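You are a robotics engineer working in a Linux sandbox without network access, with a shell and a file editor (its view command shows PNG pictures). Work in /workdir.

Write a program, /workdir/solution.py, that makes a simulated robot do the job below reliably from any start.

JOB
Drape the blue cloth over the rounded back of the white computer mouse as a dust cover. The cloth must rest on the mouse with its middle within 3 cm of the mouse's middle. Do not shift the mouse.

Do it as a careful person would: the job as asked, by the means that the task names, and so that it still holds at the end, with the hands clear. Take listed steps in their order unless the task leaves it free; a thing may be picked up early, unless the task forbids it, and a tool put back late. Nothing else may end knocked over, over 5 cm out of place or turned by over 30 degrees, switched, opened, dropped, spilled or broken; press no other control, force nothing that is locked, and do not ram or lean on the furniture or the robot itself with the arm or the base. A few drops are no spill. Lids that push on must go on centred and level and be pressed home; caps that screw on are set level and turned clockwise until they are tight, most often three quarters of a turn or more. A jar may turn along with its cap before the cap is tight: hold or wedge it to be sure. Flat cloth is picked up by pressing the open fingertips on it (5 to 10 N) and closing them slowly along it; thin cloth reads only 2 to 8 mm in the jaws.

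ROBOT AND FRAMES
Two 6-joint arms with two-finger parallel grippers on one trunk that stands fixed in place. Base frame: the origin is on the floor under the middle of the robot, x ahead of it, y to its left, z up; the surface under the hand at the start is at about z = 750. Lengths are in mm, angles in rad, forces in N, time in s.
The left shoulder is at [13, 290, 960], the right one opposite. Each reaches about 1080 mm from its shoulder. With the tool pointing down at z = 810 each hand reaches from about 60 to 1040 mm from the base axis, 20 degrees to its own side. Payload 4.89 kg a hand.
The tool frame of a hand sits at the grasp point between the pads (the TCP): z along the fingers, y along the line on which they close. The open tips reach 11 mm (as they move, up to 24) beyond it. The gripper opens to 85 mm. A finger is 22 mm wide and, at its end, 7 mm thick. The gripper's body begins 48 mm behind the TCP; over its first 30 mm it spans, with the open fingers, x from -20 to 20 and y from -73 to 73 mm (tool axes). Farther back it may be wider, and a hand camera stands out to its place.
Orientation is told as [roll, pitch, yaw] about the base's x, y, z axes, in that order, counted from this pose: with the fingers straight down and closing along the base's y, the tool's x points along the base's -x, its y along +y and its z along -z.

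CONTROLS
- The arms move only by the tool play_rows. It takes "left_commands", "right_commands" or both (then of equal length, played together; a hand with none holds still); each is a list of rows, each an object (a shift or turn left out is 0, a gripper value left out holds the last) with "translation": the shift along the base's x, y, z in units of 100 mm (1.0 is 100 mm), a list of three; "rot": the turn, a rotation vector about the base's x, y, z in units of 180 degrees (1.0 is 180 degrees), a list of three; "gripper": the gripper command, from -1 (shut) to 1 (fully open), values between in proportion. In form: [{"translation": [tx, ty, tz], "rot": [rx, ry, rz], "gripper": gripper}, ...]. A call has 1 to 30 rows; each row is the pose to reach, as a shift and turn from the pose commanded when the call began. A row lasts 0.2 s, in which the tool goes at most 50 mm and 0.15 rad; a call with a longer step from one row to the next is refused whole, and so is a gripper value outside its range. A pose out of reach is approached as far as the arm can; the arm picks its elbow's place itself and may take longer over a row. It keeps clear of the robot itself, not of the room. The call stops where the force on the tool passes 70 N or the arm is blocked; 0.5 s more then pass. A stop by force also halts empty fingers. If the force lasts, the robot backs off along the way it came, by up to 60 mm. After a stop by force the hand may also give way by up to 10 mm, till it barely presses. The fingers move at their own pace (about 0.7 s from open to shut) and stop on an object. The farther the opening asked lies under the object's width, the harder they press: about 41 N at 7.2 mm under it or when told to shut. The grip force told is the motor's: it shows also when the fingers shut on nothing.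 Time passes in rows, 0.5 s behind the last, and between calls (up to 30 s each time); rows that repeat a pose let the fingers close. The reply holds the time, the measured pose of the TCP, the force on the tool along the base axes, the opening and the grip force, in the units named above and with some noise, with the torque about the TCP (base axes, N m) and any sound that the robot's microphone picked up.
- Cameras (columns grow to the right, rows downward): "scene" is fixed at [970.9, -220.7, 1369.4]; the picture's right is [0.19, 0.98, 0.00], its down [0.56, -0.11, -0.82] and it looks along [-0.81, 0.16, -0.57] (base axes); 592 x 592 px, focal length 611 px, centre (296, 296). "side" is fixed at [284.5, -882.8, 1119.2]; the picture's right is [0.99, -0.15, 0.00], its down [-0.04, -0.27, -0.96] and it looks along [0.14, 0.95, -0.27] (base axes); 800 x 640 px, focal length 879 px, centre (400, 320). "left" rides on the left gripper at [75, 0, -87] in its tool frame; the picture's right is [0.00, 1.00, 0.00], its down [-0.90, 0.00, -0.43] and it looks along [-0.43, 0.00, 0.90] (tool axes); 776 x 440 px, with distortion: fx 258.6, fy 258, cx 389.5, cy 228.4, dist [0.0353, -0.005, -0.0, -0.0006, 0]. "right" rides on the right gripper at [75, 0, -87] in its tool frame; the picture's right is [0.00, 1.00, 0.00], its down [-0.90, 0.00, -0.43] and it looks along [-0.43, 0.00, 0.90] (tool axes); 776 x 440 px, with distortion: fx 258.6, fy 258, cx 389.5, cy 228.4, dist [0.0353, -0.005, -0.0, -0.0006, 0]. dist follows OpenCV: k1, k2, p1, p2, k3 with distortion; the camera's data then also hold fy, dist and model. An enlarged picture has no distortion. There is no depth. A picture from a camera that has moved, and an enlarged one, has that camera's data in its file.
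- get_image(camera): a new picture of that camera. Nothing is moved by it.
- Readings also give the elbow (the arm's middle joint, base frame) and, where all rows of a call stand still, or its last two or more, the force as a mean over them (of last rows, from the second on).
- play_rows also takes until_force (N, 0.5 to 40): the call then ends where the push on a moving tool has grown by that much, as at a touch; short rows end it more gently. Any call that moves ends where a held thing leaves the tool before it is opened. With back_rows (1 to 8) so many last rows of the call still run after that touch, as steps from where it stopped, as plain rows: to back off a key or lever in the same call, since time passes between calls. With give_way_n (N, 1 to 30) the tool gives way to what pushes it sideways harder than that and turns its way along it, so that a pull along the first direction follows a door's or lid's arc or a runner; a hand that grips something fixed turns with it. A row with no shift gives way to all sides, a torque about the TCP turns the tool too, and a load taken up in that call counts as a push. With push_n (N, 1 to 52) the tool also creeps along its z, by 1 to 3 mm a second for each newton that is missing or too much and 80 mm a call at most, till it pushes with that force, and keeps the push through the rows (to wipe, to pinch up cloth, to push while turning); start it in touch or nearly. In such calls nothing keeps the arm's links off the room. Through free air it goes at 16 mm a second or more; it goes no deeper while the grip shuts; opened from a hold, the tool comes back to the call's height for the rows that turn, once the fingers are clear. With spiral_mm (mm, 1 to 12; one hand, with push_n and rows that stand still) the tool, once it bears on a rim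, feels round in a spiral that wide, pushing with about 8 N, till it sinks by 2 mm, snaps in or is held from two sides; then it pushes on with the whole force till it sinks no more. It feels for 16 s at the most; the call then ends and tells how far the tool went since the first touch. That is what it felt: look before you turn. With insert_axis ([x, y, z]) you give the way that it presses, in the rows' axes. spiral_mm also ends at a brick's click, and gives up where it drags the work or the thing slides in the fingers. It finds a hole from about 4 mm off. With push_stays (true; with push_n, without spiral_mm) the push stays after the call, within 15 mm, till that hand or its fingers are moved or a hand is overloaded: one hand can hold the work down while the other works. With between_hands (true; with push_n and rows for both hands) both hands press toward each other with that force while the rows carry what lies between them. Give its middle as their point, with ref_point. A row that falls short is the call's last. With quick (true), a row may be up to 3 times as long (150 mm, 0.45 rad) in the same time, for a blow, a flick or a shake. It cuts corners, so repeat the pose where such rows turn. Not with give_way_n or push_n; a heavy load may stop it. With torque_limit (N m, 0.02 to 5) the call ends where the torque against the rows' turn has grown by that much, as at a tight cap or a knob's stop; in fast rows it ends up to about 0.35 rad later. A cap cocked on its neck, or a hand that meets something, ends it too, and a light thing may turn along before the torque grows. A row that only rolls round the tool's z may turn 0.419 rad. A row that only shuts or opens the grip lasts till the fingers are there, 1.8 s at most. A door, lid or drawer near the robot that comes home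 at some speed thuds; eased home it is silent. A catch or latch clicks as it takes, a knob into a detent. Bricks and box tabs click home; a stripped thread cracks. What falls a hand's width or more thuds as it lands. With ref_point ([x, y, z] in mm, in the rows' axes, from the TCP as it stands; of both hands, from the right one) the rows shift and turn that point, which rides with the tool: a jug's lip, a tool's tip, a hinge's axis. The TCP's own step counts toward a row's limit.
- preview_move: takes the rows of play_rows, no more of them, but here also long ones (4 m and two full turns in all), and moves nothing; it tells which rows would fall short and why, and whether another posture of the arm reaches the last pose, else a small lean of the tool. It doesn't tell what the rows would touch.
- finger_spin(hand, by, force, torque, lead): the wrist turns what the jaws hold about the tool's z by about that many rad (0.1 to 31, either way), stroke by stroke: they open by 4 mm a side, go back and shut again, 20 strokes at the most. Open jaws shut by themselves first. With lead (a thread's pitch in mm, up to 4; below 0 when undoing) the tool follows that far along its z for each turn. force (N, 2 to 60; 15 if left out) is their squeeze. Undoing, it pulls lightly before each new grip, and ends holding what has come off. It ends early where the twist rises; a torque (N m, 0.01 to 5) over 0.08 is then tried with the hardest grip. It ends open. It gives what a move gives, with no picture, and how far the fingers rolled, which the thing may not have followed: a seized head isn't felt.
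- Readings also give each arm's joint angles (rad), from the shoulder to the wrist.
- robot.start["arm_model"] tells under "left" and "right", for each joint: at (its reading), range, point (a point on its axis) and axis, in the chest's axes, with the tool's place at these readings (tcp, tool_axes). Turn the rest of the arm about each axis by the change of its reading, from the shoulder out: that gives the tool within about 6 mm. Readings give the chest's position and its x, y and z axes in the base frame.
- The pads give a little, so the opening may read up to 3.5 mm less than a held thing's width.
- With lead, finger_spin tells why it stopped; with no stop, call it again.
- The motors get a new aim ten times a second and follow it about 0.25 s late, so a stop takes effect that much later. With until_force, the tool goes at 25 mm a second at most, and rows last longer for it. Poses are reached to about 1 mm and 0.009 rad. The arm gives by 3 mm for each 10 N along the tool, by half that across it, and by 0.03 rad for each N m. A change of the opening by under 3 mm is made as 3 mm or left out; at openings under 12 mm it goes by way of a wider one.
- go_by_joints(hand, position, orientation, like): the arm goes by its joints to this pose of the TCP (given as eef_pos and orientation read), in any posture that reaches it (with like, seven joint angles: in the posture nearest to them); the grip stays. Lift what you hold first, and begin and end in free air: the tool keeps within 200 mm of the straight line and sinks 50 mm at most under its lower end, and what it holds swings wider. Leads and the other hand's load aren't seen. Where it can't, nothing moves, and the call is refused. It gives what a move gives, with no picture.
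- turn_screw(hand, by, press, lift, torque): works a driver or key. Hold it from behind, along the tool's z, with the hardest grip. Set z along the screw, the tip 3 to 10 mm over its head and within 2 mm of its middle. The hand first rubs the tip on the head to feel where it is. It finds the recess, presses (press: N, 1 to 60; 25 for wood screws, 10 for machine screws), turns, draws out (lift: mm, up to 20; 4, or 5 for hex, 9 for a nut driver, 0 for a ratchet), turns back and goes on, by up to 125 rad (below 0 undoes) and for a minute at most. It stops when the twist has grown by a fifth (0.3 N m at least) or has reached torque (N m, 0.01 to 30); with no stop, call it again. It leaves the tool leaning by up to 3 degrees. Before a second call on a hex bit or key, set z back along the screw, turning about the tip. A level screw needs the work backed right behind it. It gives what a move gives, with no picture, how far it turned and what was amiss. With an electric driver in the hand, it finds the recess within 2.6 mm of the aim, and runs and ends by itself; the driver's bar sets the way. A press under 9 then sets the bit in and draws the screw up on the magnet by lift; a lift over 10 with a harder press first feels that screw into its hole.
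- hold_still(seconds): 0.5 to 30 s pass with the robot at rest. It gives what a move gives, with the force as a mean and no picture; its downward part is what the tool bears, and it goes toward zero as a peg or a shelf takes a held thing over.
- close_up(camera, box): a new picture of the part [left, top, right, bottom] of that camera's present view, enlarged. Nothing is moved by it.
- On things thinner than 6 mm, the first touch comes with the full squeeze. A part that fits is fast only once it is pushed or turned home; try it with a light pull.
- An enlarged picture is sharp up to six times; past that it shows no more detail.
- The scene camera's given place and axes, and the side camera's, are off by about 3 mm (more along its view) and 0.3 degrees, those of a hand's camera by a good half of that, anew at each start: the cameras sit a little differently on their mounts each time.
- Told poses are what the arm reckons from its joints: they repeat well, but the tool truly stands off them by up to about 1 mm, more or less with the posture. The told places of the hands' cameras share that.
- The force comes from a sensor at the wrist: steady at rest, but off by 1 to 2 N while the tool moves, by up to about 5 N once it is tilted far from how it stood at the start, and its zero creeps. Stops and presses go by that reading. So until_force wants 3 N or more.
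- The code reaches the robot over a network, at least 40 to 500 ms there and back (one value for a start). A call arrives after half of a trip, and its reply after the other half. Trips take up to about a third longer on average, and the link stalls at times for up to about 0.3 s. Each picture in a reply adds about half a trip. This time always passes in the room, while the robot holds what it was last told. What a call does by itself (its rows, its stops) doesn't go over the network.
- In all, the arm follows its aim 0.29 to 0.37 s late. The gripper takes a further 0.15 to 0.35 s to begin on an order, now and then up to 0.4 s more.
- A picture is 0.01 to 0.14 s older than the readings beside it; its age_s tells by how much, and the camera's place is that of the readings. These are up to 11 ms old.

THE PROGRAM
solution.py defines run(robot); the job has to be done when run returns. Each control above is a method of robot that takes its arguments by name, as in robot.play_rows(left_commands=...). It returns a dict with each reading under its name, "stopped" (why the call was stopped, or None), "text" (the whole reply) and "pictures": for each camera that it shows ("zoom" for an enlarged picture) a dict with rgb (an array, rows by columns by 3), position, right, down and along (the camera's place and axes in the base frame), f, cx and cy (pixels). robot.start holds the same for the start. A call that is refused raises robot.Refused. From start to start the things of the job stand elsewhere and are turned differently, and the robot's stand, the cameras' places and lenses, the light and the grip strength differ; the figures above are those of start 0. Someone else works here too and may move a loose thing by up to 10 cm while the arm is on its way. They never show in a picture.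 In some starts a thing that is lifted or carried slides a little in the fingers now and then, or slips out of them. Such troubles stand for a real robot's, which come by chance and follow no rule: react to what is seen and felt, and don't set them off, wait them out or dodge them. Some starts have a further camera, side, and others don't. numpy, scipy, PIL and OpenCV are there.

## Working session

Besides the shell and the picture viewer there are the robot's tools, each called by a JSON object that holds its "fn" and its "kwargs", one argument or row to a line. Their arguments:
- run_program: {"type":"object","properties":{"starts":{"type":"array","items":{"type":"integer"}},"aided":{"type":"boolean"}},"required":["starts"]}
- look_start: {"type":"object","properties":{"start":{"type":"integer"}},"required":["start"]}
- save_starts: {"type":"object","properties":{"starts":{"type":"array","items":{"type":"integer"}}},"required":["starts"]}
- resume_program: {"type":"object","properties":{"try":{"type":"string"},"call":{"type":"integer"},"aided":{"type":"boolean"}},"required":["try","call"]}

Start 0 reads:
t: 0.0
left_eef_pos: [551.4, 98.7, 986.5]
left_orientation: [0.0, 0.0, 0.0]
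left_contact_force: [0.0, 0.0, 0.0]
left_moment: [0.0, 0.0, 0.0]
left_opening: 85.1
left_grasp_force: 0.3
left_joint angles: [0.349, 0.253, 0.0, 1.691, 1.944, 1.569, 0.347]
left_elbow: [158.2, 377.1, 1370.8]
right_eef_pos: [568.6, -348.9, 986.3]
right_orientation: [0.0, 0.005, 0.002]
right_contact_force: [0.0, 0.0, 0.0]
right_moment: [0.0, 0.0, 0.0]
right_opening: 85.1
right_grasp_force: 0.0
right_joint angles: [-0.126, 0.087, 0.0, 1.89, 1.972, 1.571, -0.127]
right_elbow: [97.0, -418.1, 1383.0]
chest position: [-0.0, -0.1, 959.9]
chest axes: [[1.0, -0.0002, 0.0], [0.0002, 1.0, 0.0], [0.0, 0.0, 1.0]]
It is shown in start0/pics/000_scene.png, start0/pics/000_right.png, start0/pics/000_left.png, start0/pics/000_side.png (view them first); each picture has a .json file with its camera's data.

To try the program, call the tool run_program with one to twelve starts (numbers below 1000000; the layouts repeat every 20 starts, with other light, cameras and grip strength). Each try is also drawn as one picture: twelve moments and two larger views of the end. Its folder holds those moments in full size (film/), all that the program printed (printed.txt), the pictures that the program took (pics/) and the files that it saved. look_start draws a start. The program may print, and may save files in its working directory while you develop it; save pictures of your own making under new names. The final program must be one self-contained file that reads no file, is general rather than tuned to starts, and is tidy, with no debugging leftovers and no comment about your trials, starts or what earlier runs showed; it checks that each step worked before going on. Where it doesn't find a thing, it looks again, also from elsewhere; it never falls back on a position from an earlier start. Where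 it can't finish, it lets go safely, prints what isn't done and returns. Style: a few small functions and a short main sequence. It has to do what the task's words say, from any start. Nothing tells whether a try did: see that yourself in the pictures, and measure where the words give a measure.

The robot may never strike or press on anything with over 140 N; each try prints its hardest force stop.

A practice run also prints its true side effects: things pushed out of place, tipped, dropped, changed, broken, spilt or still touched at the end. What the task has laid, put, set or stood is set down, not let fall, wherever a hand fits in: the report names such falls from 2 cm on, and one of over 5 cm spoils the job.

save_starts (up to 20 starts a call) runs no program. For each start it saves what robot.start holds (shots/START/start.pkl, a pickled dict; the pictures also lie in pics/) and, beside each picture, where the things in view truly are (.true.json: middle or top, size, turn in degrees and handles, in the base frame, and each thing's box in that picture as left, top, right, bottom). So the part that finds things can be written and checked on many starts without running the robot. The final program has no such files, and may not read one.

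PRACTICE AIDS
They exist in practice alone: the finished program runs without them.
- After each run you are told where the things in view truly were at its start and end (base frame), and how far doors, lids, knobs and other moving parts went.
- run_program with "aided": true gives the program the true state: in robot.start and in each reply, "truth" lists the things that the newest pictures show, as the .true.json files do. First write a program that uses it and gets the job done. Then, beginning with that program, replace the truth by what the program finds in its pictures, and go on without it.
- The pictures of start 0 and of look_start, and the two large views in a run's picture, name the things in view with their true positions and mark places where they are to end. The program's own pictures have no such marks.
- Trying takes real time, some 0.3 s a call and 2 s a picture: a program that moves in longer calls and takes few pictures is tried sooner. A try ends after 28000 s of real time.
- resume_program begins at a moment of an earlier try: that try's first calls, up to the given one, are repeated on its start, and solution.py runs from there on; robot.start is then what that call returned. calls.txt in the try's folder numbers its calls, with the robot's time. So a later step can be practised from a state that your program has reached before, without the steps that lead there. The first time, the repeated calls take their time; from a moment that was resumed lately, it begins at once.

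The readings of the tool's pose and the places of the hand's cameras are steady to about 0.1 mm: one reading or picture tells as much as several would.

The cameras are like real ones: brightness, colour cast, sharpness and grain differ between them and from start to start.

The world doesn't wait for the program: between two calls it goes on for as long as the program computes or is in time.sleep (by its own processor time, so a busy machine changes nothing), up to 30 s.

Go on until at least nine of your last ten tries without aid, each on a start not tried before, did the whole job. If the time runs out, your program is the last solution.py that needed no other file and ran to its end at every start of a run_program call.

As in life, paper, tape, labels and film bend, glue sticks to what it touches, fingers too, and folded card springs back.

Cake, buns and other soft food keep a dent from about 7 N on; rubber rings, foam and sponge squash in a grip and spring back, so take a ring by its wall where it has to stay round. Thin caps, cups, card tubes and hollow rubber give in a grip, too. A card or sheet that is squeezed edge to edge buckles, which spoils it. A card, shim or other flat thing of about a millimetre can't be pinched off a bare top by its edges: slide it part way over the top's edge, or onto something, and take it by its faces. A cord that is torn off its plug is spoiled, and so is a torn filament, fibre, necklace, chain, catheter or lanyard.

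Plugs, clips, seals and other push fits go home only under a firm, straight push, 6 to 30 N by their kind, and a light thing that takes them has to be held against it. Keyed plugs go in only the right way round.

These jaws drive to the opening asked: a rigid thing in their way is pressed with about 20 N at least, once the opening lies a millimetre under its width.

```bash
cd /workdir; ls -laR . | head -50; for f in start0/pics/*.json; do echo $f; cat $f; echo; done; nproc; free -g; python3 -c "import cv2, scipy, numpy; print(cv2.__version__, scipy.__version__, numpy.__version__)"; pip list 2>/dev/null
```

```text
.:
total 16
drwxr-xr-x  4 agent agent 4096 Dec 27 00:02 .
drwxr-xr-x 22 root  root  4096 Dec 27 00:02 ..
drwxr-xr-x  2 agent agent 4096 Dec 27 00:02 pics
drwxr-xr-x  3 agent agent 4096 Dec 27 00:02 start0

./pics:
total 8
drwxr-xr-x 2 agent agent 4096 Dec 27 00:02 .
drwxr-xr-x 4 agent agent 4096 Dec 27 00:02 ..

./start0:
total 12
drwxr-xr-x 3 agent agent 4096 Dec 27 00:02 .
drwxr-xr-x 4 agent agent 4096 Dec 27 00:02 ..
drwxr-xr-x 2 agent agent 4096 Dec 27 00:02 pics

./start0/pics:
total 2120
drwxr-xr-x 2 agent agent   4096 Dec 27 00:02 .
drwxr-xr-x 3 agent agent   4096 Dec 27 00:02 ..
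-rw-r--r-- 1 agent agent    270 Jan  1  1970 000_left.json
-rw-r--r-- 1 agent agent 479293 Jan  1  1970 000_left.png
-rw-r--r-- 1 agent agent    269 Jan  1  1970 000_right.json
-rw-r--r-- 1 agent agent 411303 Jan  1  1970 000_right.png
-rw-r--r-- 1 agent agent    192 Jan  1  1970 000_scene.json
-rw-r--r-- 1 agent agent 487184 Jan  1  1970 000_scene.png
-rw-r--r-- 1 agent agent    194 Jan  1  1970 000_side.json
-rw-r--r-- 1 agent agent 760599 Jan  1  1970 000_side.png
start0/pics/000_left.json
{"position": [476.3, 98.5, 1074.2], "right": [0.0015, 1.0, -0.0006], "down": [0.9027, -0.0011, 0.4302], "along": [0.4302, -0.0012, -0.9027], "f": 258.6, "cx": 389.5, "cy": 228.4, "fy": 258.0, "dist": [0.0353, -0.005, -0.0, -0.0006, 0], "model": "radial", "age_s": 0.025}
start0/pics/000_right.json
{"position": [493.7, -348.7, 1074.0], "right": [-0.0007, 1.0, 0.0002], "down": [0.9045, 0.0006, 0.4263], "along": [0.4263, 0.0004, -0.9045], "f": 258.6, "cx": 389.5, "cy": 228.4, "fy": 258.0, "dist": [0.0353, -0.005, -0.0, -0.0006, 0], "model": "radial", "age_s": 0.02}
start0/pics/000_scene.json
{"position": [970.9, -220.7, 1369.4], "right": [0.189, 0.982, 0.0], "down": [0.5552, -0.1068, -0.8248], "along": [-0.81, 0.1559, -0.5654], "f": 611.3, "cx": 296.0, "cy": 296.0, "age_s": 0.086}
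start0/pics/000_side.json
{"position": [284.5, -882.8, 1119.2], "right": [0.9888, -0.149, 0.0], "down": [-0.0402, -0.267, -0.9628], "along": [0.1434, 0.9521, -0.2701], "f": 879.2, "cx": 400.0, "cy": 320.0, "age_s": 0.07}
2
               total        used        free      shared  buff/cache   available
Mem:               3           0           3           0           0           3
Swap:              0           0           0
4.12.0 1.16.1 2.3.5
```

View /workdir/start0/pics/000_scene.png

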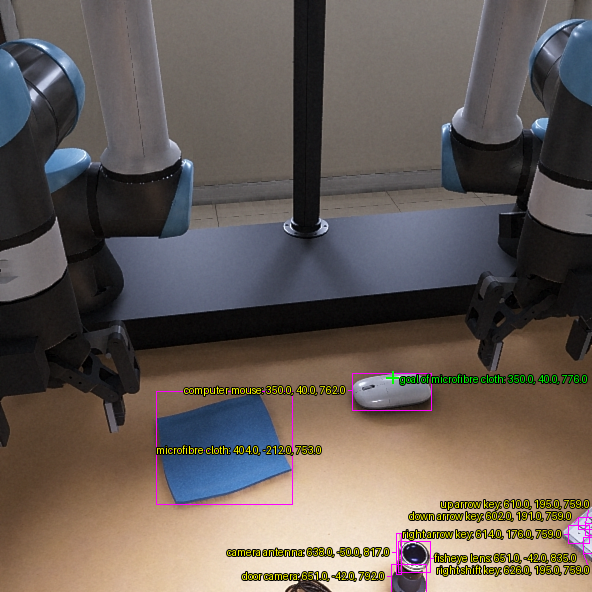

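View /workdir/start0/pics/000_right.png

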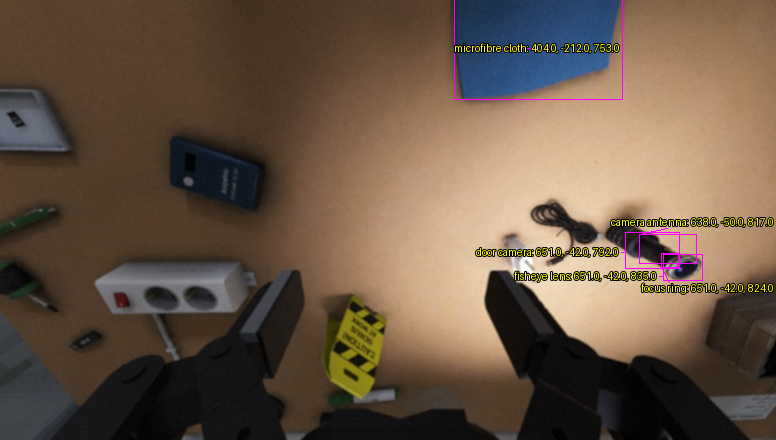

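View /workdir/start0/pics/000_left.png

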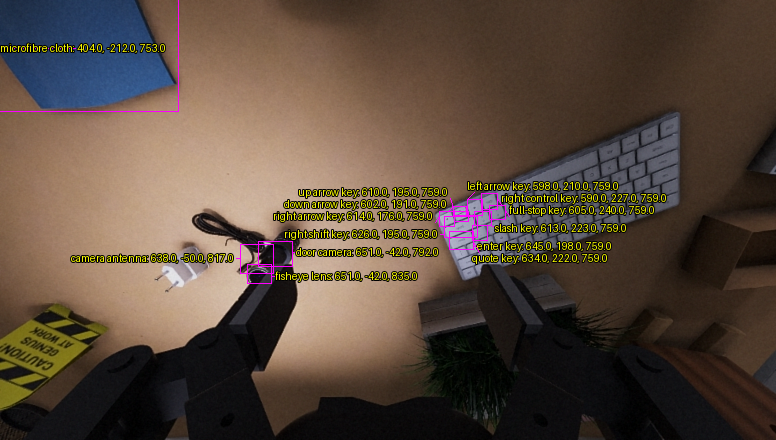

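View /workdir/start0/pics/000_side.png

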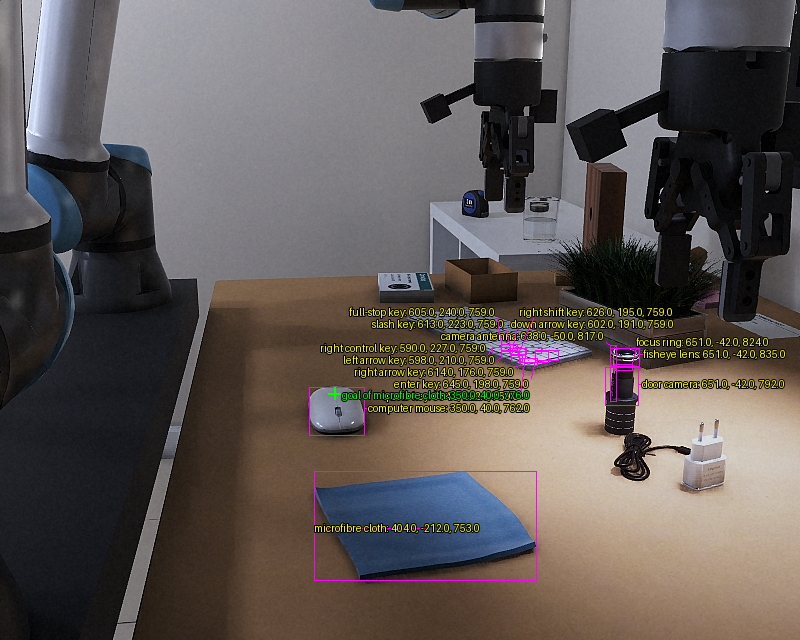

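{"fn": "save_starts", "kwargs": {
  "starts": [0,1,2,3,4,5,6,7,8,9,10,11,12,13,14,15,16,17,18,19]
}}

```text
shots/0: start.pkl, pics/000_scene.true.json, pics/000_right.true.json, pics/000_left.true.json, pics/000_side.true.json
shots/1: start.pkl, pics/000_scene.true.json, pics/000_right.true.json, pics/000_left.true.json, pics/000_side.true.json
shots/2: start.pkl, pics/000_scene.true.json, pics/000_right.true.json, pics/000_left.true.json, pics/000_side.true.json
shots/3: start.pkl, pics/000_scene.true.json, pics/000_right.true.json, pics/000_left.true.json, pics/000_side.true.json
shots/4: start.pkl, pics/000_scene.true.json, pics/000_right.true.json, pics/000_left.true.json, pics/000_side.true.json
shots/5: start.pkl, pics/000_scene.true.json, pics/000_right.true.json, pics/000_left.true.json, pics/000_side.true.json
shots/6: start.pkl, pics/000_scene.true.json, pics/000_right.true.json, pics/000_left.true.json, pics/000_side.true.json
shots/7: start.pkl, pics/000_scene.true.json, pics/000_right.true.json, pics/000_left.true.json, pics/000_side.true.json
shots/8: start.pkl, pics/000_scene.true.json, pics/000_right.true.json, pics/000_left.true.json, pics/000_side.true.json
shots/9: start.pkl, pics/000_scene.true.json, pics/000_right.true.json, pics/000_left.true.json, pics/000_side.true.json
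shots/10: start.pkl, pics/000_scene.true.json, pics/000_right.true.json, pics/000_left.true.json, pics/000_side.true.json
shots/11: start.pkl, pics/000_scene.true.json, pics/000_right.true.json, pics/000_left.true.json, pics/000_side.true.json
shots/12: start.pkl, pics/000_scene.true.json, pics/000_right.true.json, pics/000_left.true.json, pics/000_side.true.json
shots/13: start.pkl, pics/000_scene.true.json, pics/000_right.true.json, pics/000_left.true.json, pics/000_side.true.json
shots/14: start.pkl, pics/000_scene.true.json, pics/000_right.true.json, pics/000_left.true.json, pics/000_side.true.json
shots/15: start.pkl, pics/000_scene.true.json, pics/000_right.true.json, pics/000_left.true.json, pics/000_side.true.json
shots/16: start.pkl, pics/000_scene.true.json, pics/000_right.true.json, pics/000_left.true.json, pics/000_side.true.json
shots/17: start.pkl, pics/000_scene.true.json, pics/000_right.true.json, pics/000_left.true.json, pics/000_side.true.json
shots/18: start.pkl, pics/000_scene.true.json, pics/000_right.true.json, pics/000_left.true.json, pics/000_side.true.json
shots/19: start.pkl, pics/000_scene.true.json, pics/000_right.true.json, pics/000_left.true.json, pics/000_side.true.json
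```

```bash
cd /workdir; ls shots/0/pics; cat shots/0/pics/000_scene.true.json | head -c 2500; echo; python3 -c "
import pickle, json
s=pickle.load(open('shots/0/start.pkl','rb'))
for k,v in s.items():
    if k=='pictures': print(k,{c:list(p.keys()) for c,p in v.items()})
    else: print(k,v)
"
```

```text
000_left.json
000_left.png
000_left.true.json
000_right.json
000_right.png
000_right.true.json
000_scene.json
000_scene.png
000_scene.true.json
000_side.json
000_side.png
000_side.true.json
{"time_s": 0.0, "things": [{"name": "microfibre cloth", "centre": [404.0, -212.0, 753.0], "corners": [[487.0, -272.0, 756.0], [461.0, -127.0, 753.0], [316.0, -150.0, 757.0], [342.0, -295.0, 753.0]], "top_z": 757.0, "own_corners": [[316.0, -150.0, 757.0], [342.0, -295.0, 753.0], [487.0, -272.0, 756.0], [461.0, -127.0, 753.0]], "lies_open": 1.0, "box": [156, 391, 292, 504]}, {"name": "computer mouse", "centre": [350.0, 40.0, 762.0], "size": [113.0, 60.0, 24.0], "yaw": -90.0, "tilt": 0, "foot_top_z": [750.0, 774.0], "box": [352, 373, 431, 410]}, {"name": "fisheye lens", "centre": [651.0, -42.0, 835.0], "size": [30.0, 30.0, 15.0], "yaw": -90.0, "tilt": 0, "foot_top_z": [827.0, 842.0], "box": [398, 541, 430, 572]}, {"name": "focus ring", "centre": [651.0, -42.0, 824.0], "handles": [[651.0, -42.0, 824.0]], "moves": "turns", "axis": [0.0, 0.0, 1.0], "pivot": [651.0, -42.0, 824.0], "now": 60.0, "shut_open": [0.0, 120.0]}, {"name": "camera antenna", "centre": [638.0, -50.0, 817.0], "handles": [[638.0, -49.0, 811.0]], "moves": "turns", "axis": [0.47, -0.88, 0.0], "pivot": [639.0, -49.0, 788.0], "now": 1.3, "shut_open": [0.0, 90.0], "box": [396, 533, 401, 574]}, {"name": "right arrow key", "centre": [614.0, 176.0, 759.0], "handles": [[614.0, 176.0, 760.0]], "moves": "slides", "axis": [0.0, 0.0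, -1.0], "now": -0.0, "shut_open": [0.0, 2.0], "box": [568, 525, 589, 543]}, {"name": "down arrow key", "centre": [602.0, 191.0, 759.0], "handles": [[602.0, 191.0, 760.0]], "moves": "slides", "axis": [0.0, 0.0, -1.0], "now": -0.0, "shut_open": [0.0, 2.0], "box": [578, 517, 592, 529]}, {"name": "up arrow key", "centre": [610.0, 195.0, 759.0], "handles": [[610.0, 195.0, 760.0]], "moves": "slides", "axis": [0.0, 0.0, -1.0], "now": -0.0, "shut_open": [0.0, 2.0], "box": [585, 523, 592, 535]}, {"name": "left arrow key", "centre": [598.0, 210.0, 759.0], "handles": [[598.0, 210.0, 760.0]], "moves": "slides", "axis": [0.0, 0.0, -1.0], "now": -0.0, "shut_open": [0.0, 2.0]}, {"name": "right shift key", "centre": [626.0, 195.0, 759.0], "handles": [[626.0, 195.0, 760.0]], "moves": "slides", "axis": [0.0, 0.0, -1.0], "now": -0.0, "shut_open": [0.0, 2.0], "box": [583, 537, 592, 553]}, {"name": "door camera", "centre": [651.0, -42.0, 792.0], "size": [35.0, 35.0, 59.0], "yaw": -152.0, "tilt": 180, "foot_top_z": [763.0, 822.0], "box": [391, 564, 426, 592]}, {"name": "right control key", "centre": [590.0, 227.0, 759.0], "handles": [[590.0, 227.0, 760.0]], "moves": "slides", "axis": [0.0, 0.0, -1.0
stopped None
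text t: 0.0
left_eef_pos: [551.4, 98.7, 986.5]
left_orientation: [0.0, 0.0, 0.0]
left_contact_force: [0.0, 0.0, 0.0]
left_moment: [0.0, 0.0, 0.0]
left_opening: 85.1
left_grasp_force: 0.3
left_joint angles: [0.349, 0.253, 0.0, 1.691, 1.944, 1.569, 0.347]
left_elbow: [158.2, 377.1, 1370.8]
right_eef_pos: [568.6, -348.9, 986.3]
right_orientation: [0.0, 0.005, 0.002]
right_contact_force: [0.0, 0.0, 0.0]
right_moment: [0.0, 0.0, 0.0]
right_opening: 85.1
right_grasp_force: 0.0
right_joint angles: [-0.126, 0.087, 0.0, 1.89, 1.972, 1.571, -0.127]
right_elbow: [97.0, -418.1, 1383.0]
chest position: [-0.0, -0.1, 959.9]
chest axes: [[1.0, -0.0002, 0.0], [0.0002, 1.0, 0.0], [0.0, 0.0, 1.0]]
t 0.0
left_eef_pos [551.4, 98.7, 986.5]
left_orientation [0.0, 0.0, 0.0]
left_contact_force [0.0, 0.0, 0.0]
left_moment [0.0, 0.0, 0.0]
left_opening 85.1
left_grasp_force 0.3
left_joint angles [0.349, 0.253, 0.0, 1.691, 1.944, 1.569, 0.347]
left_elbow [158.2, 377.1, 1370.8]
right_eef_pos [568.6, -348.9, 986.3]
right_orientation [0.0, 0.005, 0.002]
right_contact_force [0.0, 0.0, 0.0]
right_moment [0.0, 0.0, 0.0]
right_opening 85.1
right_grasp_force 0.0
right_joint angles [-0.126, 0.087, 0.0, 1.89, 1.972, 1.571, -0.127]
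right_elbow [97.0, -418.1, 1383.0]
chest position [-0.0, -0.1, 959.9]
chest axes [[1.0, -0.0002, 0.0], [0.0002, 1.0, 0.0], [0.0, 0.0, 1.0]]
pictures {'scene': ['position', 'right', 'down', 'along', 'f', 'cx', 'cy', 'age_s', 'rgb'], 'right': ['position', 'right', 'down', 'along', 'f', 'cx', 'cy', 'fy', 'dist', 'model', 'age_s', 'rgb'], 'left': ['position', 'right', 'down', 'along', 'f', 'cx', 'cy', 'fy', 'dist', 'model', 'age_s', 'rgb'], 'side': ['position', 'right', 'down', 'along', 'f', 'cx', 'cy', 'age_s', 'rgb']}
arm_model {'left': {'at': [0.34819, 0.25325, 0.0, 1.6907, 1.94395, 1.56992, 0.34784], 'range': [[-2.96706, 2.96706], [-1.65806, 1.95477], [0.0, 0.0], [0.03491, 2.86234], [-1.15192, 4.76475], [-2.96706, 2.96706], [-3.05433, 3.05433]], 'point': [[60.0, 420.0, 0.0], [12.9, 290.3, 0.0], [12.9, 290.3, 0.0], [157.7, 377.1, 411.4], [500.8, 252.5, 268.5], [457.5, 133.1, 268.5], [551.5, 98.9, 168.5]], 'axis': [[0.0, 0.0, -1.0], [0.3412, 0.94, 0.0], [0.0, 0.0, 0.0], [0.3412, 0.94, 0.0], [-0.3412, -0.94, 0.0], [0.94, -0.3412, 0.0], [0.0003, 0.0008, 1.0]], 'slides': [False, False, False, False, False, False, False], 'tcp': [551.4, 98.8, 26.5], 'tool_axes': [[-1.0, 0.0004, 0.0003], [0.0004, 1.0, -0.0008], [-0.0003, -0.0008, -1.0]]}, 'right': {'at': [-0.12479, 0.08639, 0.0, 1.88967, 1.9717, 1.57132, -0.12671], 'range': [[-2.96706, 2.96706], [-1.65806, 1.95477], [0.0, 0.0], [0.03491, 2.86234], [-1.15192, 4.76475], [-2.96706, 2.96706], [-3.05433, 3.05433]], 'point': [[60.0, -420.0, 0.0], [77.2, -283.1, 0.0], [77.2, -283.1, 0.0], [97.3, -417.6, 423.4], [454.7, -462.5, 268.8], [470.5, -336.5, 268.8], [569.3, -348.9, 168.4]], 'axis': [[0.0, 0.0, 1.0], [0.1245, 0.9922, 0.0], [0.0, 0.0, 0.0], [0.1245, 0.9922, 0.0], [-0.1245, -0.9922, 0.0], [-0.9922, 0.1245, 0.0045], [-0.0045, 0.0001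, -1.0]], 'slides': [False, False, False, False, False, False, False], 'tcp': [568.7, -348.9, 26.3], 'tool_axes': [[-1.0, -0.0018, 0.0045], [-0.0018, 1.0, 0.0001], [-0.0045, 0.0001, -1.0]]}}
```

```bash
cd /workdir; mkdir -p dev; cat > dev/ov.py <<'E'
import pickle, json, numpy as np, cv2, sys
rng=range(int(sys.argv[1]),int(sys.argv[2]))
ims=[]
for i in rng:
    s=pickle.load(open(f'shots/{i}/start.pkl','rb'))
    th={}
    for c in s['pictures']:
        for t in json.load(open(f'shots/{i}/pics/000_{c}.true.json'))['things']: th[t['name']]=t
    c=th.get('microfibre cloth'); m=th.get('computer mouse')
    oc=np.array(c['own_corners'])
    print(i,list(s['pictures']),'L',s['left_eef_pos'],'R',s['right_eef_pos'],s['chest position'], s['pictures']['scene']['position'], s['pictures']['scene']['f'])
    print('   cloth',c['centre'],np.round(np.linalg.norm(oc-np.roll(oc,1,0),axis=1)),round(np.degrees(np.arctan2(*(oc[1]-oc[0])[1::-1]))),c['top_z'],'mouse',m and (m['centre'],m['size'],m['yaw']))
    im=s['pictures']['scene']['rgb'].copy()
    im=cv2.resize(im,(480,480),interpolation=cv2.INTER_AREA)
    cv2.putText(im,str(i),(5,30),0,1,(255,255,0),2)
    ims.append(im)
for k in range(0,len(ims),12):
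    b=ims[k:k+12]
    while len(b)%4: b.append(b[0]*0)
    cv2.imwrite(f'dev/ov{k//12}.png',np.vstack([np.hstack(b[j:j+4]) for j in range(0,len(b),4)])[...,::-1])
E
python3 dev/ov.py 0 20
```

```text
0 ['scene', 'right', 'left', 'side'] L [551.4, 98.7, 986.5] R [568.6, -348.9, 986.3] [-0.0, -0.1, 959.9] [ 970.9 -220.7 1369.4] 611.3
   cloth [404.0, -212.0, 753.0] [147. 147. 147. 147.] -80 757.0 mouse ([350.0, 40.0, 762.0], [113.0, 60.0, 24.0], -90.0)
1 ['scene', 'right', 'left', 'side'] L [646.8, 150.1, 954.9] R [504.3, -445.5, 1018.6] [-0.0, -0.0, 960.2] [ 973.3 -548.8 1373.2] 587.4
   cloth [404.0, -212.0, 753.0] [147. 147. 147. 147.] -80 757.0 mouse ([350.0, 40.0, 762.0], [113.0, 60.0, 24.0], -90.0)
2 ['scene', 'right', 'left', 'side'] L [642.9, 73.6, 972.5] R [575.5, -479.4, 1029.9] [-0.1, -0.0, 960.1] [ 890.2 -436.6 1550.7] 813.3
   cloth [404.0, -212.0, 753.0] [147. 147. 147. 147.] -80 757.0 mouse ([350.0, 40.0, 762.0], [113.0, 60.0, 24.0], -90.0)
3 ['scene', 'right', 'left', 'side'] L [641.7, 78.6, 986.2] R [564.9, -368.0, 993.8] [-0.0, 0.1, 960.0] [ 293.5  336.7 1577. ] 643.1
   cloth [404.0, -212.0, 753.0] [147. 147. 147. 147.] -80 757.0 mouse ([350.0, 40.0, 762.0], [113.0, 60.0, 24.0], -90.0)
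4 ['scene', 'right', 'left', 'side'] L [551.1, 100.3, 996.1] R [581.3, -487.0, 1005.3] [0.0, -0.2, 960.0] [ 995.7  -63.6 1424.2] 502.6
   cloth [404.0, -212.0, 753.0] [147. 147. 147. 147.] -80 757.0 mouse ([350.0, 40.0, 762.0], [113.0, 60.0, 24.0], -90.0)
5 ['scene', 'right', 'left', 'side'] L [640.7, 96.2, 984.5] R [580.9, -463.7, 1043.2] [-0.0, -0.0, 959.8] [ 341.   308.7 1605.1] 651.3
   cloth [404.0, -212.0, 753.0] [147. 147. 147. 147.] -80 757.0 mouse ([350.0, 40.0, 762.0], [113.0, 60.0, 24.0], -90.0)
6 ['scene', 'right', 'left', 'side'] L [616.9, 74.4, 962.3] R [532.9, -417.4, 1007.7] [0.2, 0.2, 959.9] [1025.2 -301.1 1385.4] 581.4
   cloth [404.0, -212.0, 753.0] [147. 147. 147. 147.] -80 757.0 mouse ([350.0, 40.0, 762.0], [113.0, 60.0, 24.0], -90.0)
7 ['scene', 'right', 'left', 'side'] L [605.5, 328.3, 1029.9] R [540.6, -147.4, 988.3] [0.0, -0.0, 959.9] [ 253.  -611.6 1316.6] 672.3
   cloth [404.0, -112.0, 753.0] [147. 147. 147. 147.] -80 757.0 mouse ([350.0, 140.0, 762.0], [113.0, 60.0, 24.0], -90.0)
8 ['scene', 'right', 'left', 'side'] L [618.3, 323.1, 1021.7] R [679.1, -290.3, 995.0] [-0.1, -0.1, 960.2] [ 978.4  202.3 1538.3] 521.8
   cloth [404.0, -112.0, 753.0] [147. 147. 147. 147.] -80 757.0 mouse ([350.0, 140.0, 762.0], [113.0, 60.0, 24.0], -90.0)
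9 ['scene', 'right', 'left', 'side'] L [631.6, 54.4, 953.1] R [604.4, -398.6, 1025.0] [0.1, 0.1, 959.9] [ 342.7  356.8 1562.8] 693.7
   cloth [404.0, -212.0, 753.0] [147. 147. 147. 147.] -80 757.0 mouse ([350.0, 40.0, 762.0], [113.0, 60.0, 24.0], -90.0)
10 ['scene', 'right', 'left', 'side'] L [635.3, 342.9, 1019.4] R [511.8, -228.9, 1024.9] [-0.1, -0.1, 960.0] [1000.6   13.7 1490. ] 513.4
   cloth [454.0, -112.0, 753.0] [147. 147. 147. 147.] -80 757.0 mouse ([400.0, 140.0, 762.0], [113.0, 60.0, 24.0], -90.0)
11 ['scene', 'right', 'left', 'side'] L [545.7, 128.2, 1020.0] R [594.5, -499.4, 1007.0] [0.0, -0.1, 960.1] [ 837.8 -515.  1536.8] 813.3
   cloth [404.0, -212.0, 753.0] [147. 147. 147. 147.] -80 757.0 mouse ([350.0, 40.0, 762.0], [113.0, 60.0, 24.0], -90.0)
12 ['scene', 'right', 'left', 'side'] L [544.0, 135.3, 1035.5] R [633.2, -460.5, 1024.6] [0.2, 0.1, 960.0] [ 134.7  559.4 1322.5] 633.8
   cloth [404.0, -212.0, 753.0] [147. 147. 147. 147.] -80 757.0 mouse ([350.0, 40.0, 762.0], [113.0, 60.0, 24.0], -90.0)
13 ['scene', 'right', 'left', 'side'] L [555.0, 74.0, 1037.1] R [589.8, -357.7, 1027.2] [-0.0, -0.0, 960.2] [ 791.5 -288.3 1559.8] 813.3
   cloth [404.0, -212.0, 753.0] [147. 147. 147. 147.] -80 757.0 mouse ([350.0, 40.0, 762.0], [113.0, 60.0, 24.0], -90.0)
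14 ['scene', 'right', 'left', 'side'] L [552.3, 97.3, 1053.1] R [481.3, -380.9, 1038.3] [0.1, -0.1, 959.9] [ 765.9 -566.9 1439.7] 813.3
   cloth [404.0, -212.0, 753.0] [147. 147. 147. 147.] -80 757.0 mouse ([350.0, 40.0, 762.0], [113.0, 60.0, 24.0], -90.0)
15 ['scene', 'right', 'left', 'side'] L [559.3, 35.9, 1060.2] R [554.8, -470.1, 951.7] [0.1, 0.0, 960.0] [ 321.   520.4 1302.7] 568.3
   cloth [404.0, -262.0, 753.0] [147. 147. 147. 147.] -80 757.0 mouse ([350.0, -10.0, 762.0], [113.0, 60.0, 24.0], -90.0)
16 ['scene', 'right', 'left', 'side'] L [641.2, 86.3, 975.2] R [540.4, -326.5, 1003.9] [-0.0, 0.0, 960.0] [ 872. -436. 1459.] 813.3
   cloth [404.0, -212.0, 753.0] [147. 147. 147. 147.] -80 757.0 mouse ([350.0, 40.0, 762.0], [113.0, 60.0, 24.0], -90.0)
17 ['scene', 'right', 'left', 'side'] L [704.2, 340.4, 955.2] R [537.8, -157.6, 962.1] [-0.1, 0.0, 959.8] [ 208.1 -610.  1338.7] 673.8
   cloth [404.0, -112.0, 753.0] [147. 147. 147. 147.] -80 757.0 mouse ([350.0, 140.0, 762.0], [113.0, 60.0, 24.0], -90.0)
18 ['scene', 'right', 'left', 'side'] L [638.9, 62.3, 979.7] R [530.3, -430.8, 960.2] [0.0, 0.2, 960.1] [ 998.6 -684.1 1780. ] 813.3
   cloth [404.0, -212.0, 753.0] [147. 147. 147. 147.] -80 757.0 mouse ([350.0, 40.0, 762.0], [113.0, 60.0, 24.0], -90.0)
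19 ['scene', 'right', 'left', 'side'] L [559.9, -24.0, 962.6] R [498.5, -378.3, 992.5] [0.1, 0.1, 960.0] [ 938.4 -318.4 1389.5] 775.4
   cloth [404.0, -262.0, 753.0] [147. 147. 147. 147.] -80 757.0 mouse ([350.0, -10.0, 762.0], [113.0, 60.0, 24.0], -90.0)
```

View /workdir/dev/ov0.png

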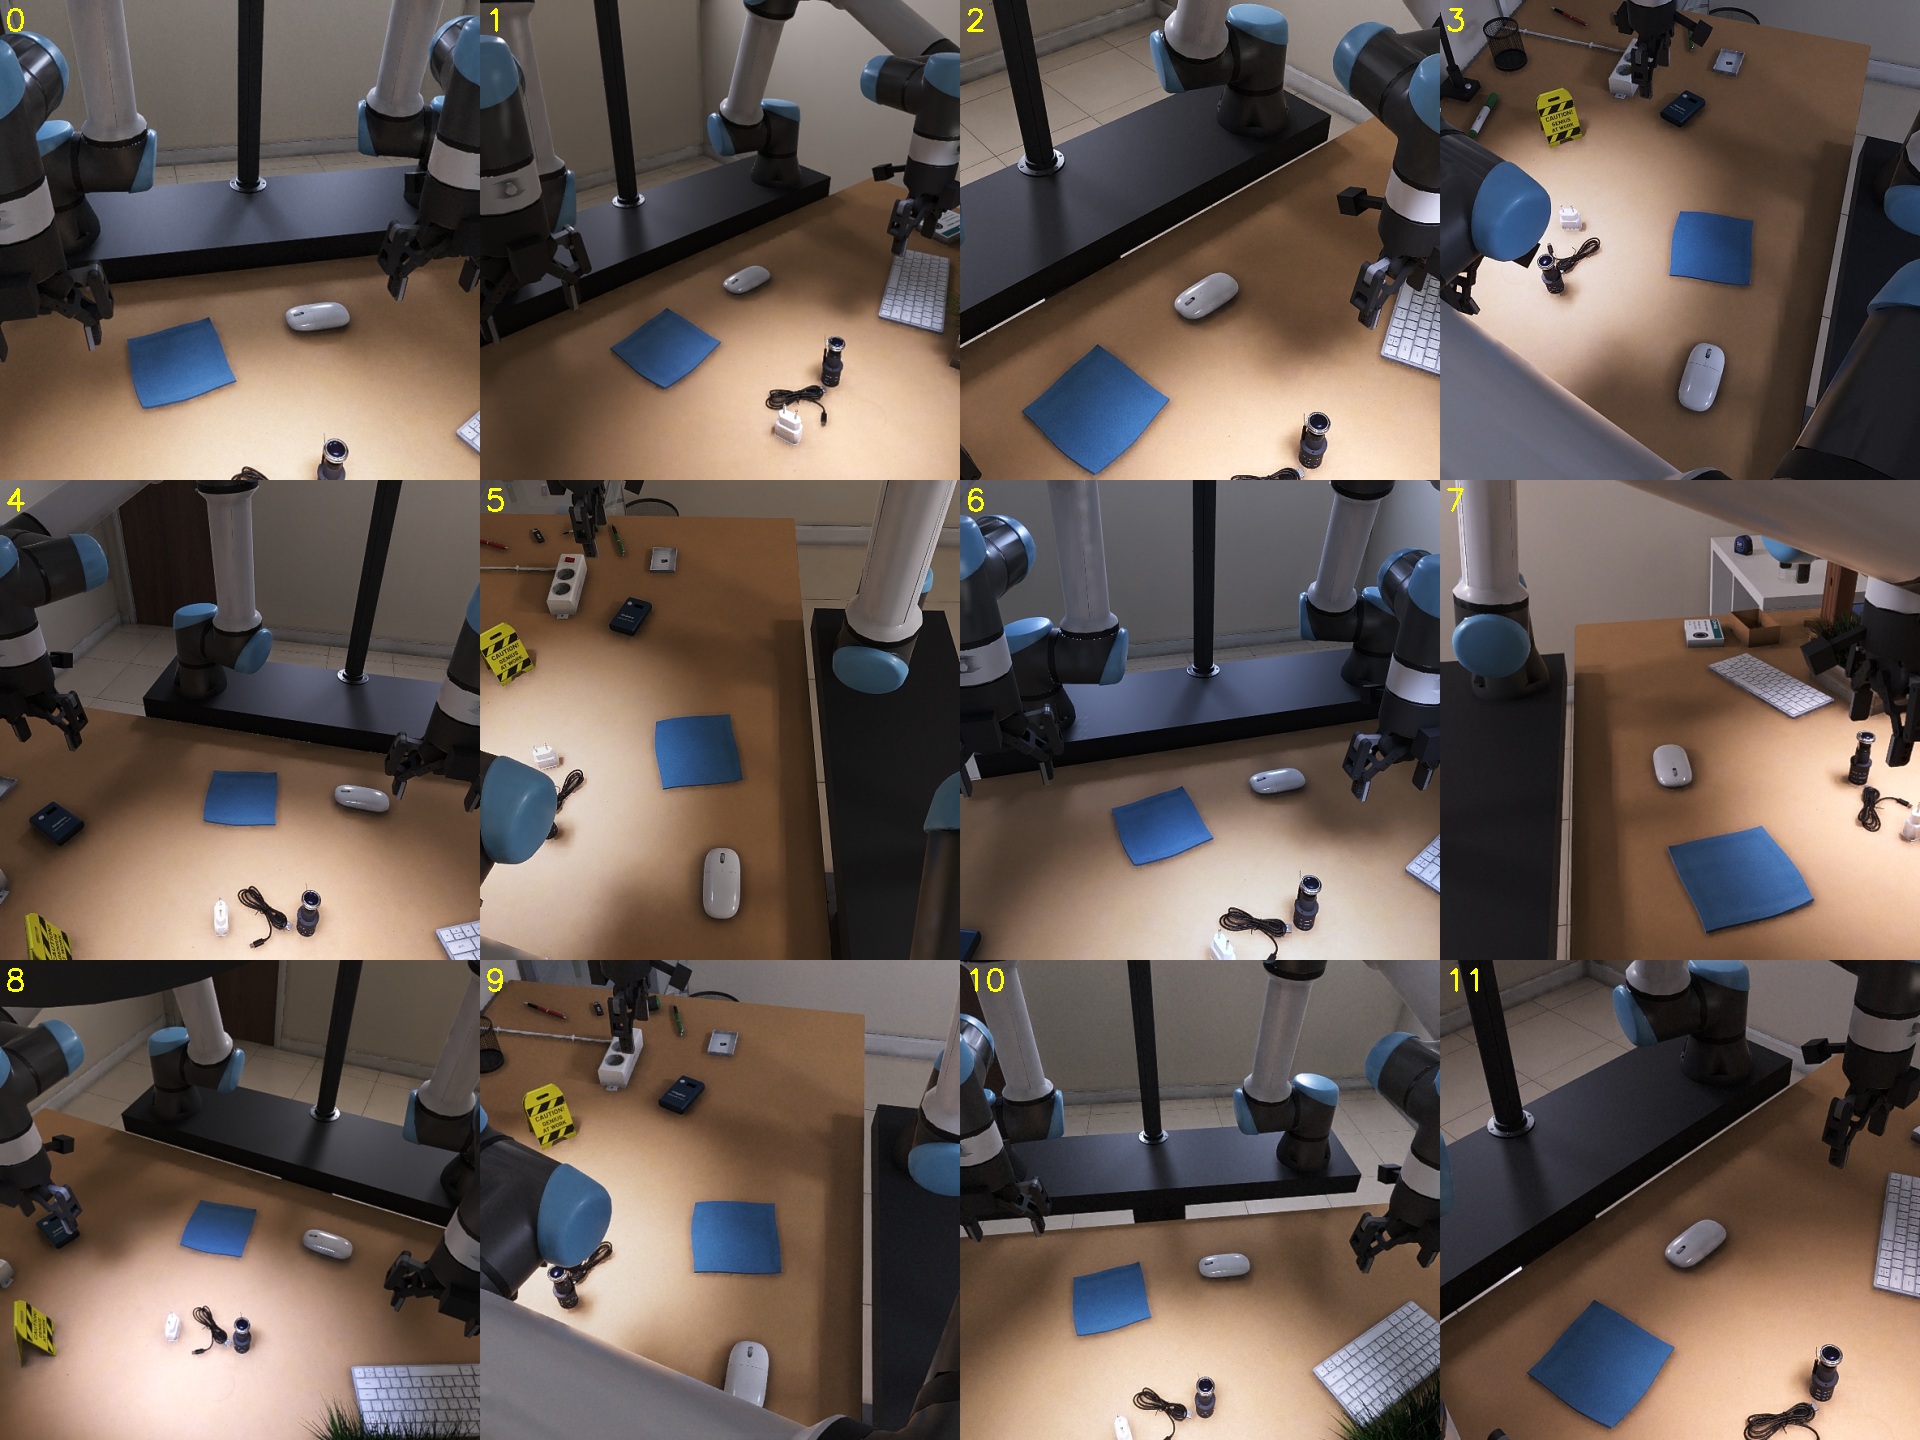

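View /workdir/dev/ov1.png

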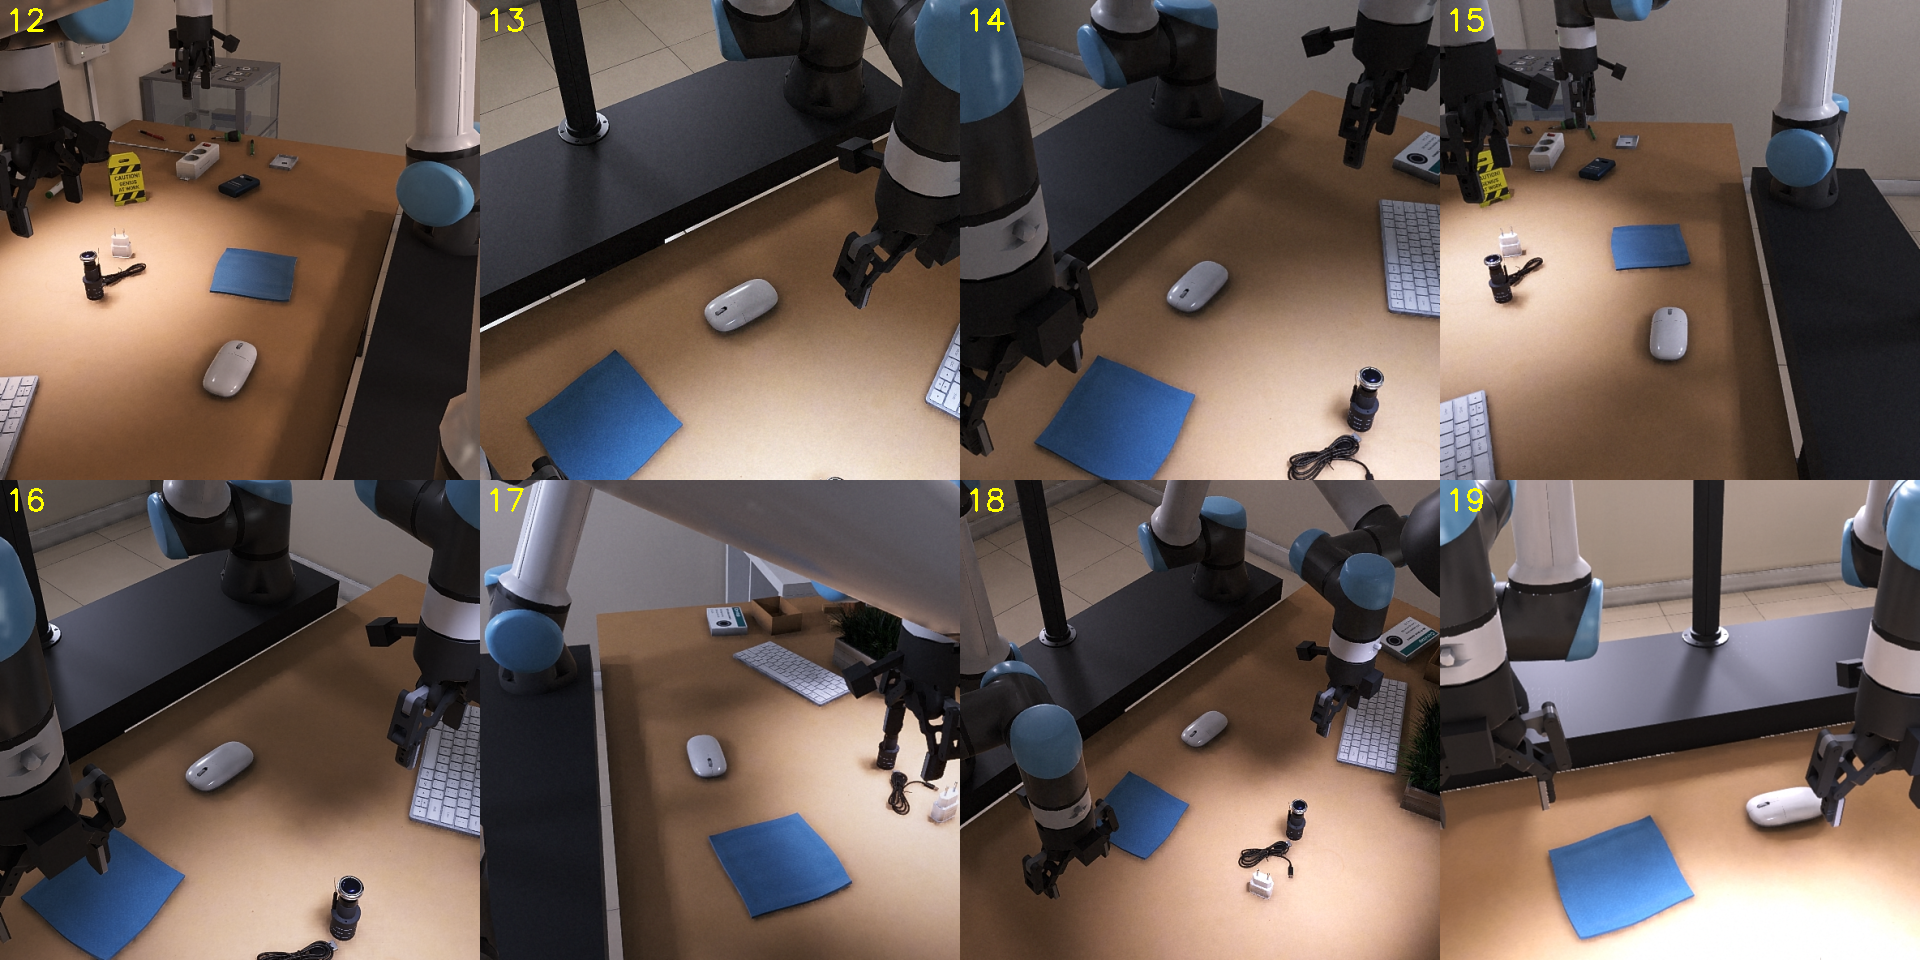

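```bash
cd /workdir; cat > dev/lib.py <<'E'
import numpy as np, cv2, pickle
from scipy.spatial.transform import Rotation as Rot

class Arm:
    def __init__(s, robot, hand):
        s.r, s.h, s.last = robot, hand, robot.start
    @property
    def pos(s): return np.array(s.last[s.h+'_eef_pos'], float)
    @property
    def rot(s): return Rot.from_euler('xyz', s.last[s.h+'_orientation'])
    @property
    def opening(s): return s.last[s.h+'_opening']
    def play(s, rows, **k):
        s.last = s.r.play_rows(**{s.h+'_commands': rows}, **k)
        L = s.last
        print('t %.1f'%L['t'], s.h, L[s.h+'_eef_pos'], L[s.h+'_orientation'], 'F', L[s.h+'_contact_force'], 'open', L[s.h+'_opening'], L[s.h+'_grasp_force'], L['stopped'], list(L.get('pictures', {})))
        return s.last
    def move(s, pos, yaw=None, step=40, rot=None, grip=None, **k):
        d = np.array(pos, float) - s.pos
        if yaw is not None: rot = Rot.from_euler('z', yaw)
        rv = (rot * s.rot.inv()).as_rotvec() if rot is not None else np.zeros(3)
        n = int(min(30, max(1, np.ceil(np.linalg.norm(d)/step), np.ceil(np.linalg.norm(rv)/0.13))))
        rows = [dict(translation=list(d*i/n/100), rot=list(rv*i/n/np.pi)) for i in range(1, n+1)]
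        if grip is not None:
            for r in rows: r['gripper'] = grip
        return s.play(rows, **k)

def thing(rep, name):
    t = rep.get('truth')
    if isinstance(t, dict): t = t.get('things', t)
    for x in t or []:
        if x['name'] == name: return x

def snap(robot, tag, cams=('side',)):
    for c in cams:
        r = robot.get_image(camera=c)
    print(tag, thing(r, 'microfibre cloth'), thing(r, 'computer mouse'))
    return r

def zoom(robot, cam, p, half, tag=''):
    P = robot.start['pictures'][cam]
    d = np.array(p) - P['position']; z = d @ P['along']
    u = P['cx'] + P['f']*(d @ P['right'])/z; v = P['cy'] + P['f']*(d @ P['down'])/z; h = half*P['f']/z
    H, W = P['rgb'].shape[:2]
    r = robot.close_up(camera=cam, box=[int(max(0,u-h)), int(max(0,v-h)), int(min(W,u+h)), int(min(H,v+h))])
    print(tag, thing(r, 'microfibre cloth'))
    return r
E
cat > dev/e1.py <<'E'
def run(robot):
    R, L = Arm(robot, 'right'), Arm(robot, 'left')
    c = thing(robot.start, 'microfibre cloth'); m = thing(robot.start, 'computer mouse')
    C = np.array(c['centre']); M = np.array(m['centre'])
    L.move([500, 380, 1000])
    yaw = np.radians(10)
    R.move([C[0], C[1], 950], yaw)
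    snap(robot, 'above', ('right',))
    R.move([C[0], C[1], 780], yaw)
    r = R.move([C[0], C[1], 750], step=3, until_force=5)
    print(r['text'])
    zoom(robot, 'side', C, 130, 'touch')
    r = R.play([dict(gripper=g) for g in np.linspace(1, -1, 16)[1:]] + [dict(gripper=-1)]*3, push_n=7)
    print(r['text'])
    zoom(robot, 'side', C, 130, 'pinched')
    R.move([C[0], C[1], 810], step=10)
    zoom(robot, 'side', C+[0,0,40], 130, 'lift1')
    R.move([C[0], C[1], 890], step=20)
    zoom(robot, 'side', C+[0,0,80], 130, 'lift2')
    snap(robot, 'lifted', ('scene','right'))
    R.move([M[0], M[1], 890], 0, step=25)
    zoom(robot, 'side', M+[0,0,60], 130, 'over')
    R.move([M[0], M[1], 840], step=10)
    zoom(robot, 'side', M+[0,0,40], 130, 'low1')
    R.move([M[0], M[1], 812], step=5, until_force=4)
    zoom(robot, 'side', M+[0,0,40], 130, 'low2')
    R.play([dict(gripper=g) for g in np.linspace(-1, 1, 12)[1:]])
    zoom(robot, 'side', M+[0,0,40], 130, 'open')
    R.move([M[0], M[1], 950], step=20)
    zoom(robot, 'side', M+[0,0,40], 130, 'end')
    snap(robot, 'end', ('scene','right'))
E
cat dev/lib.py dev/e1.py > solution.py
```

```text
(no output)
```

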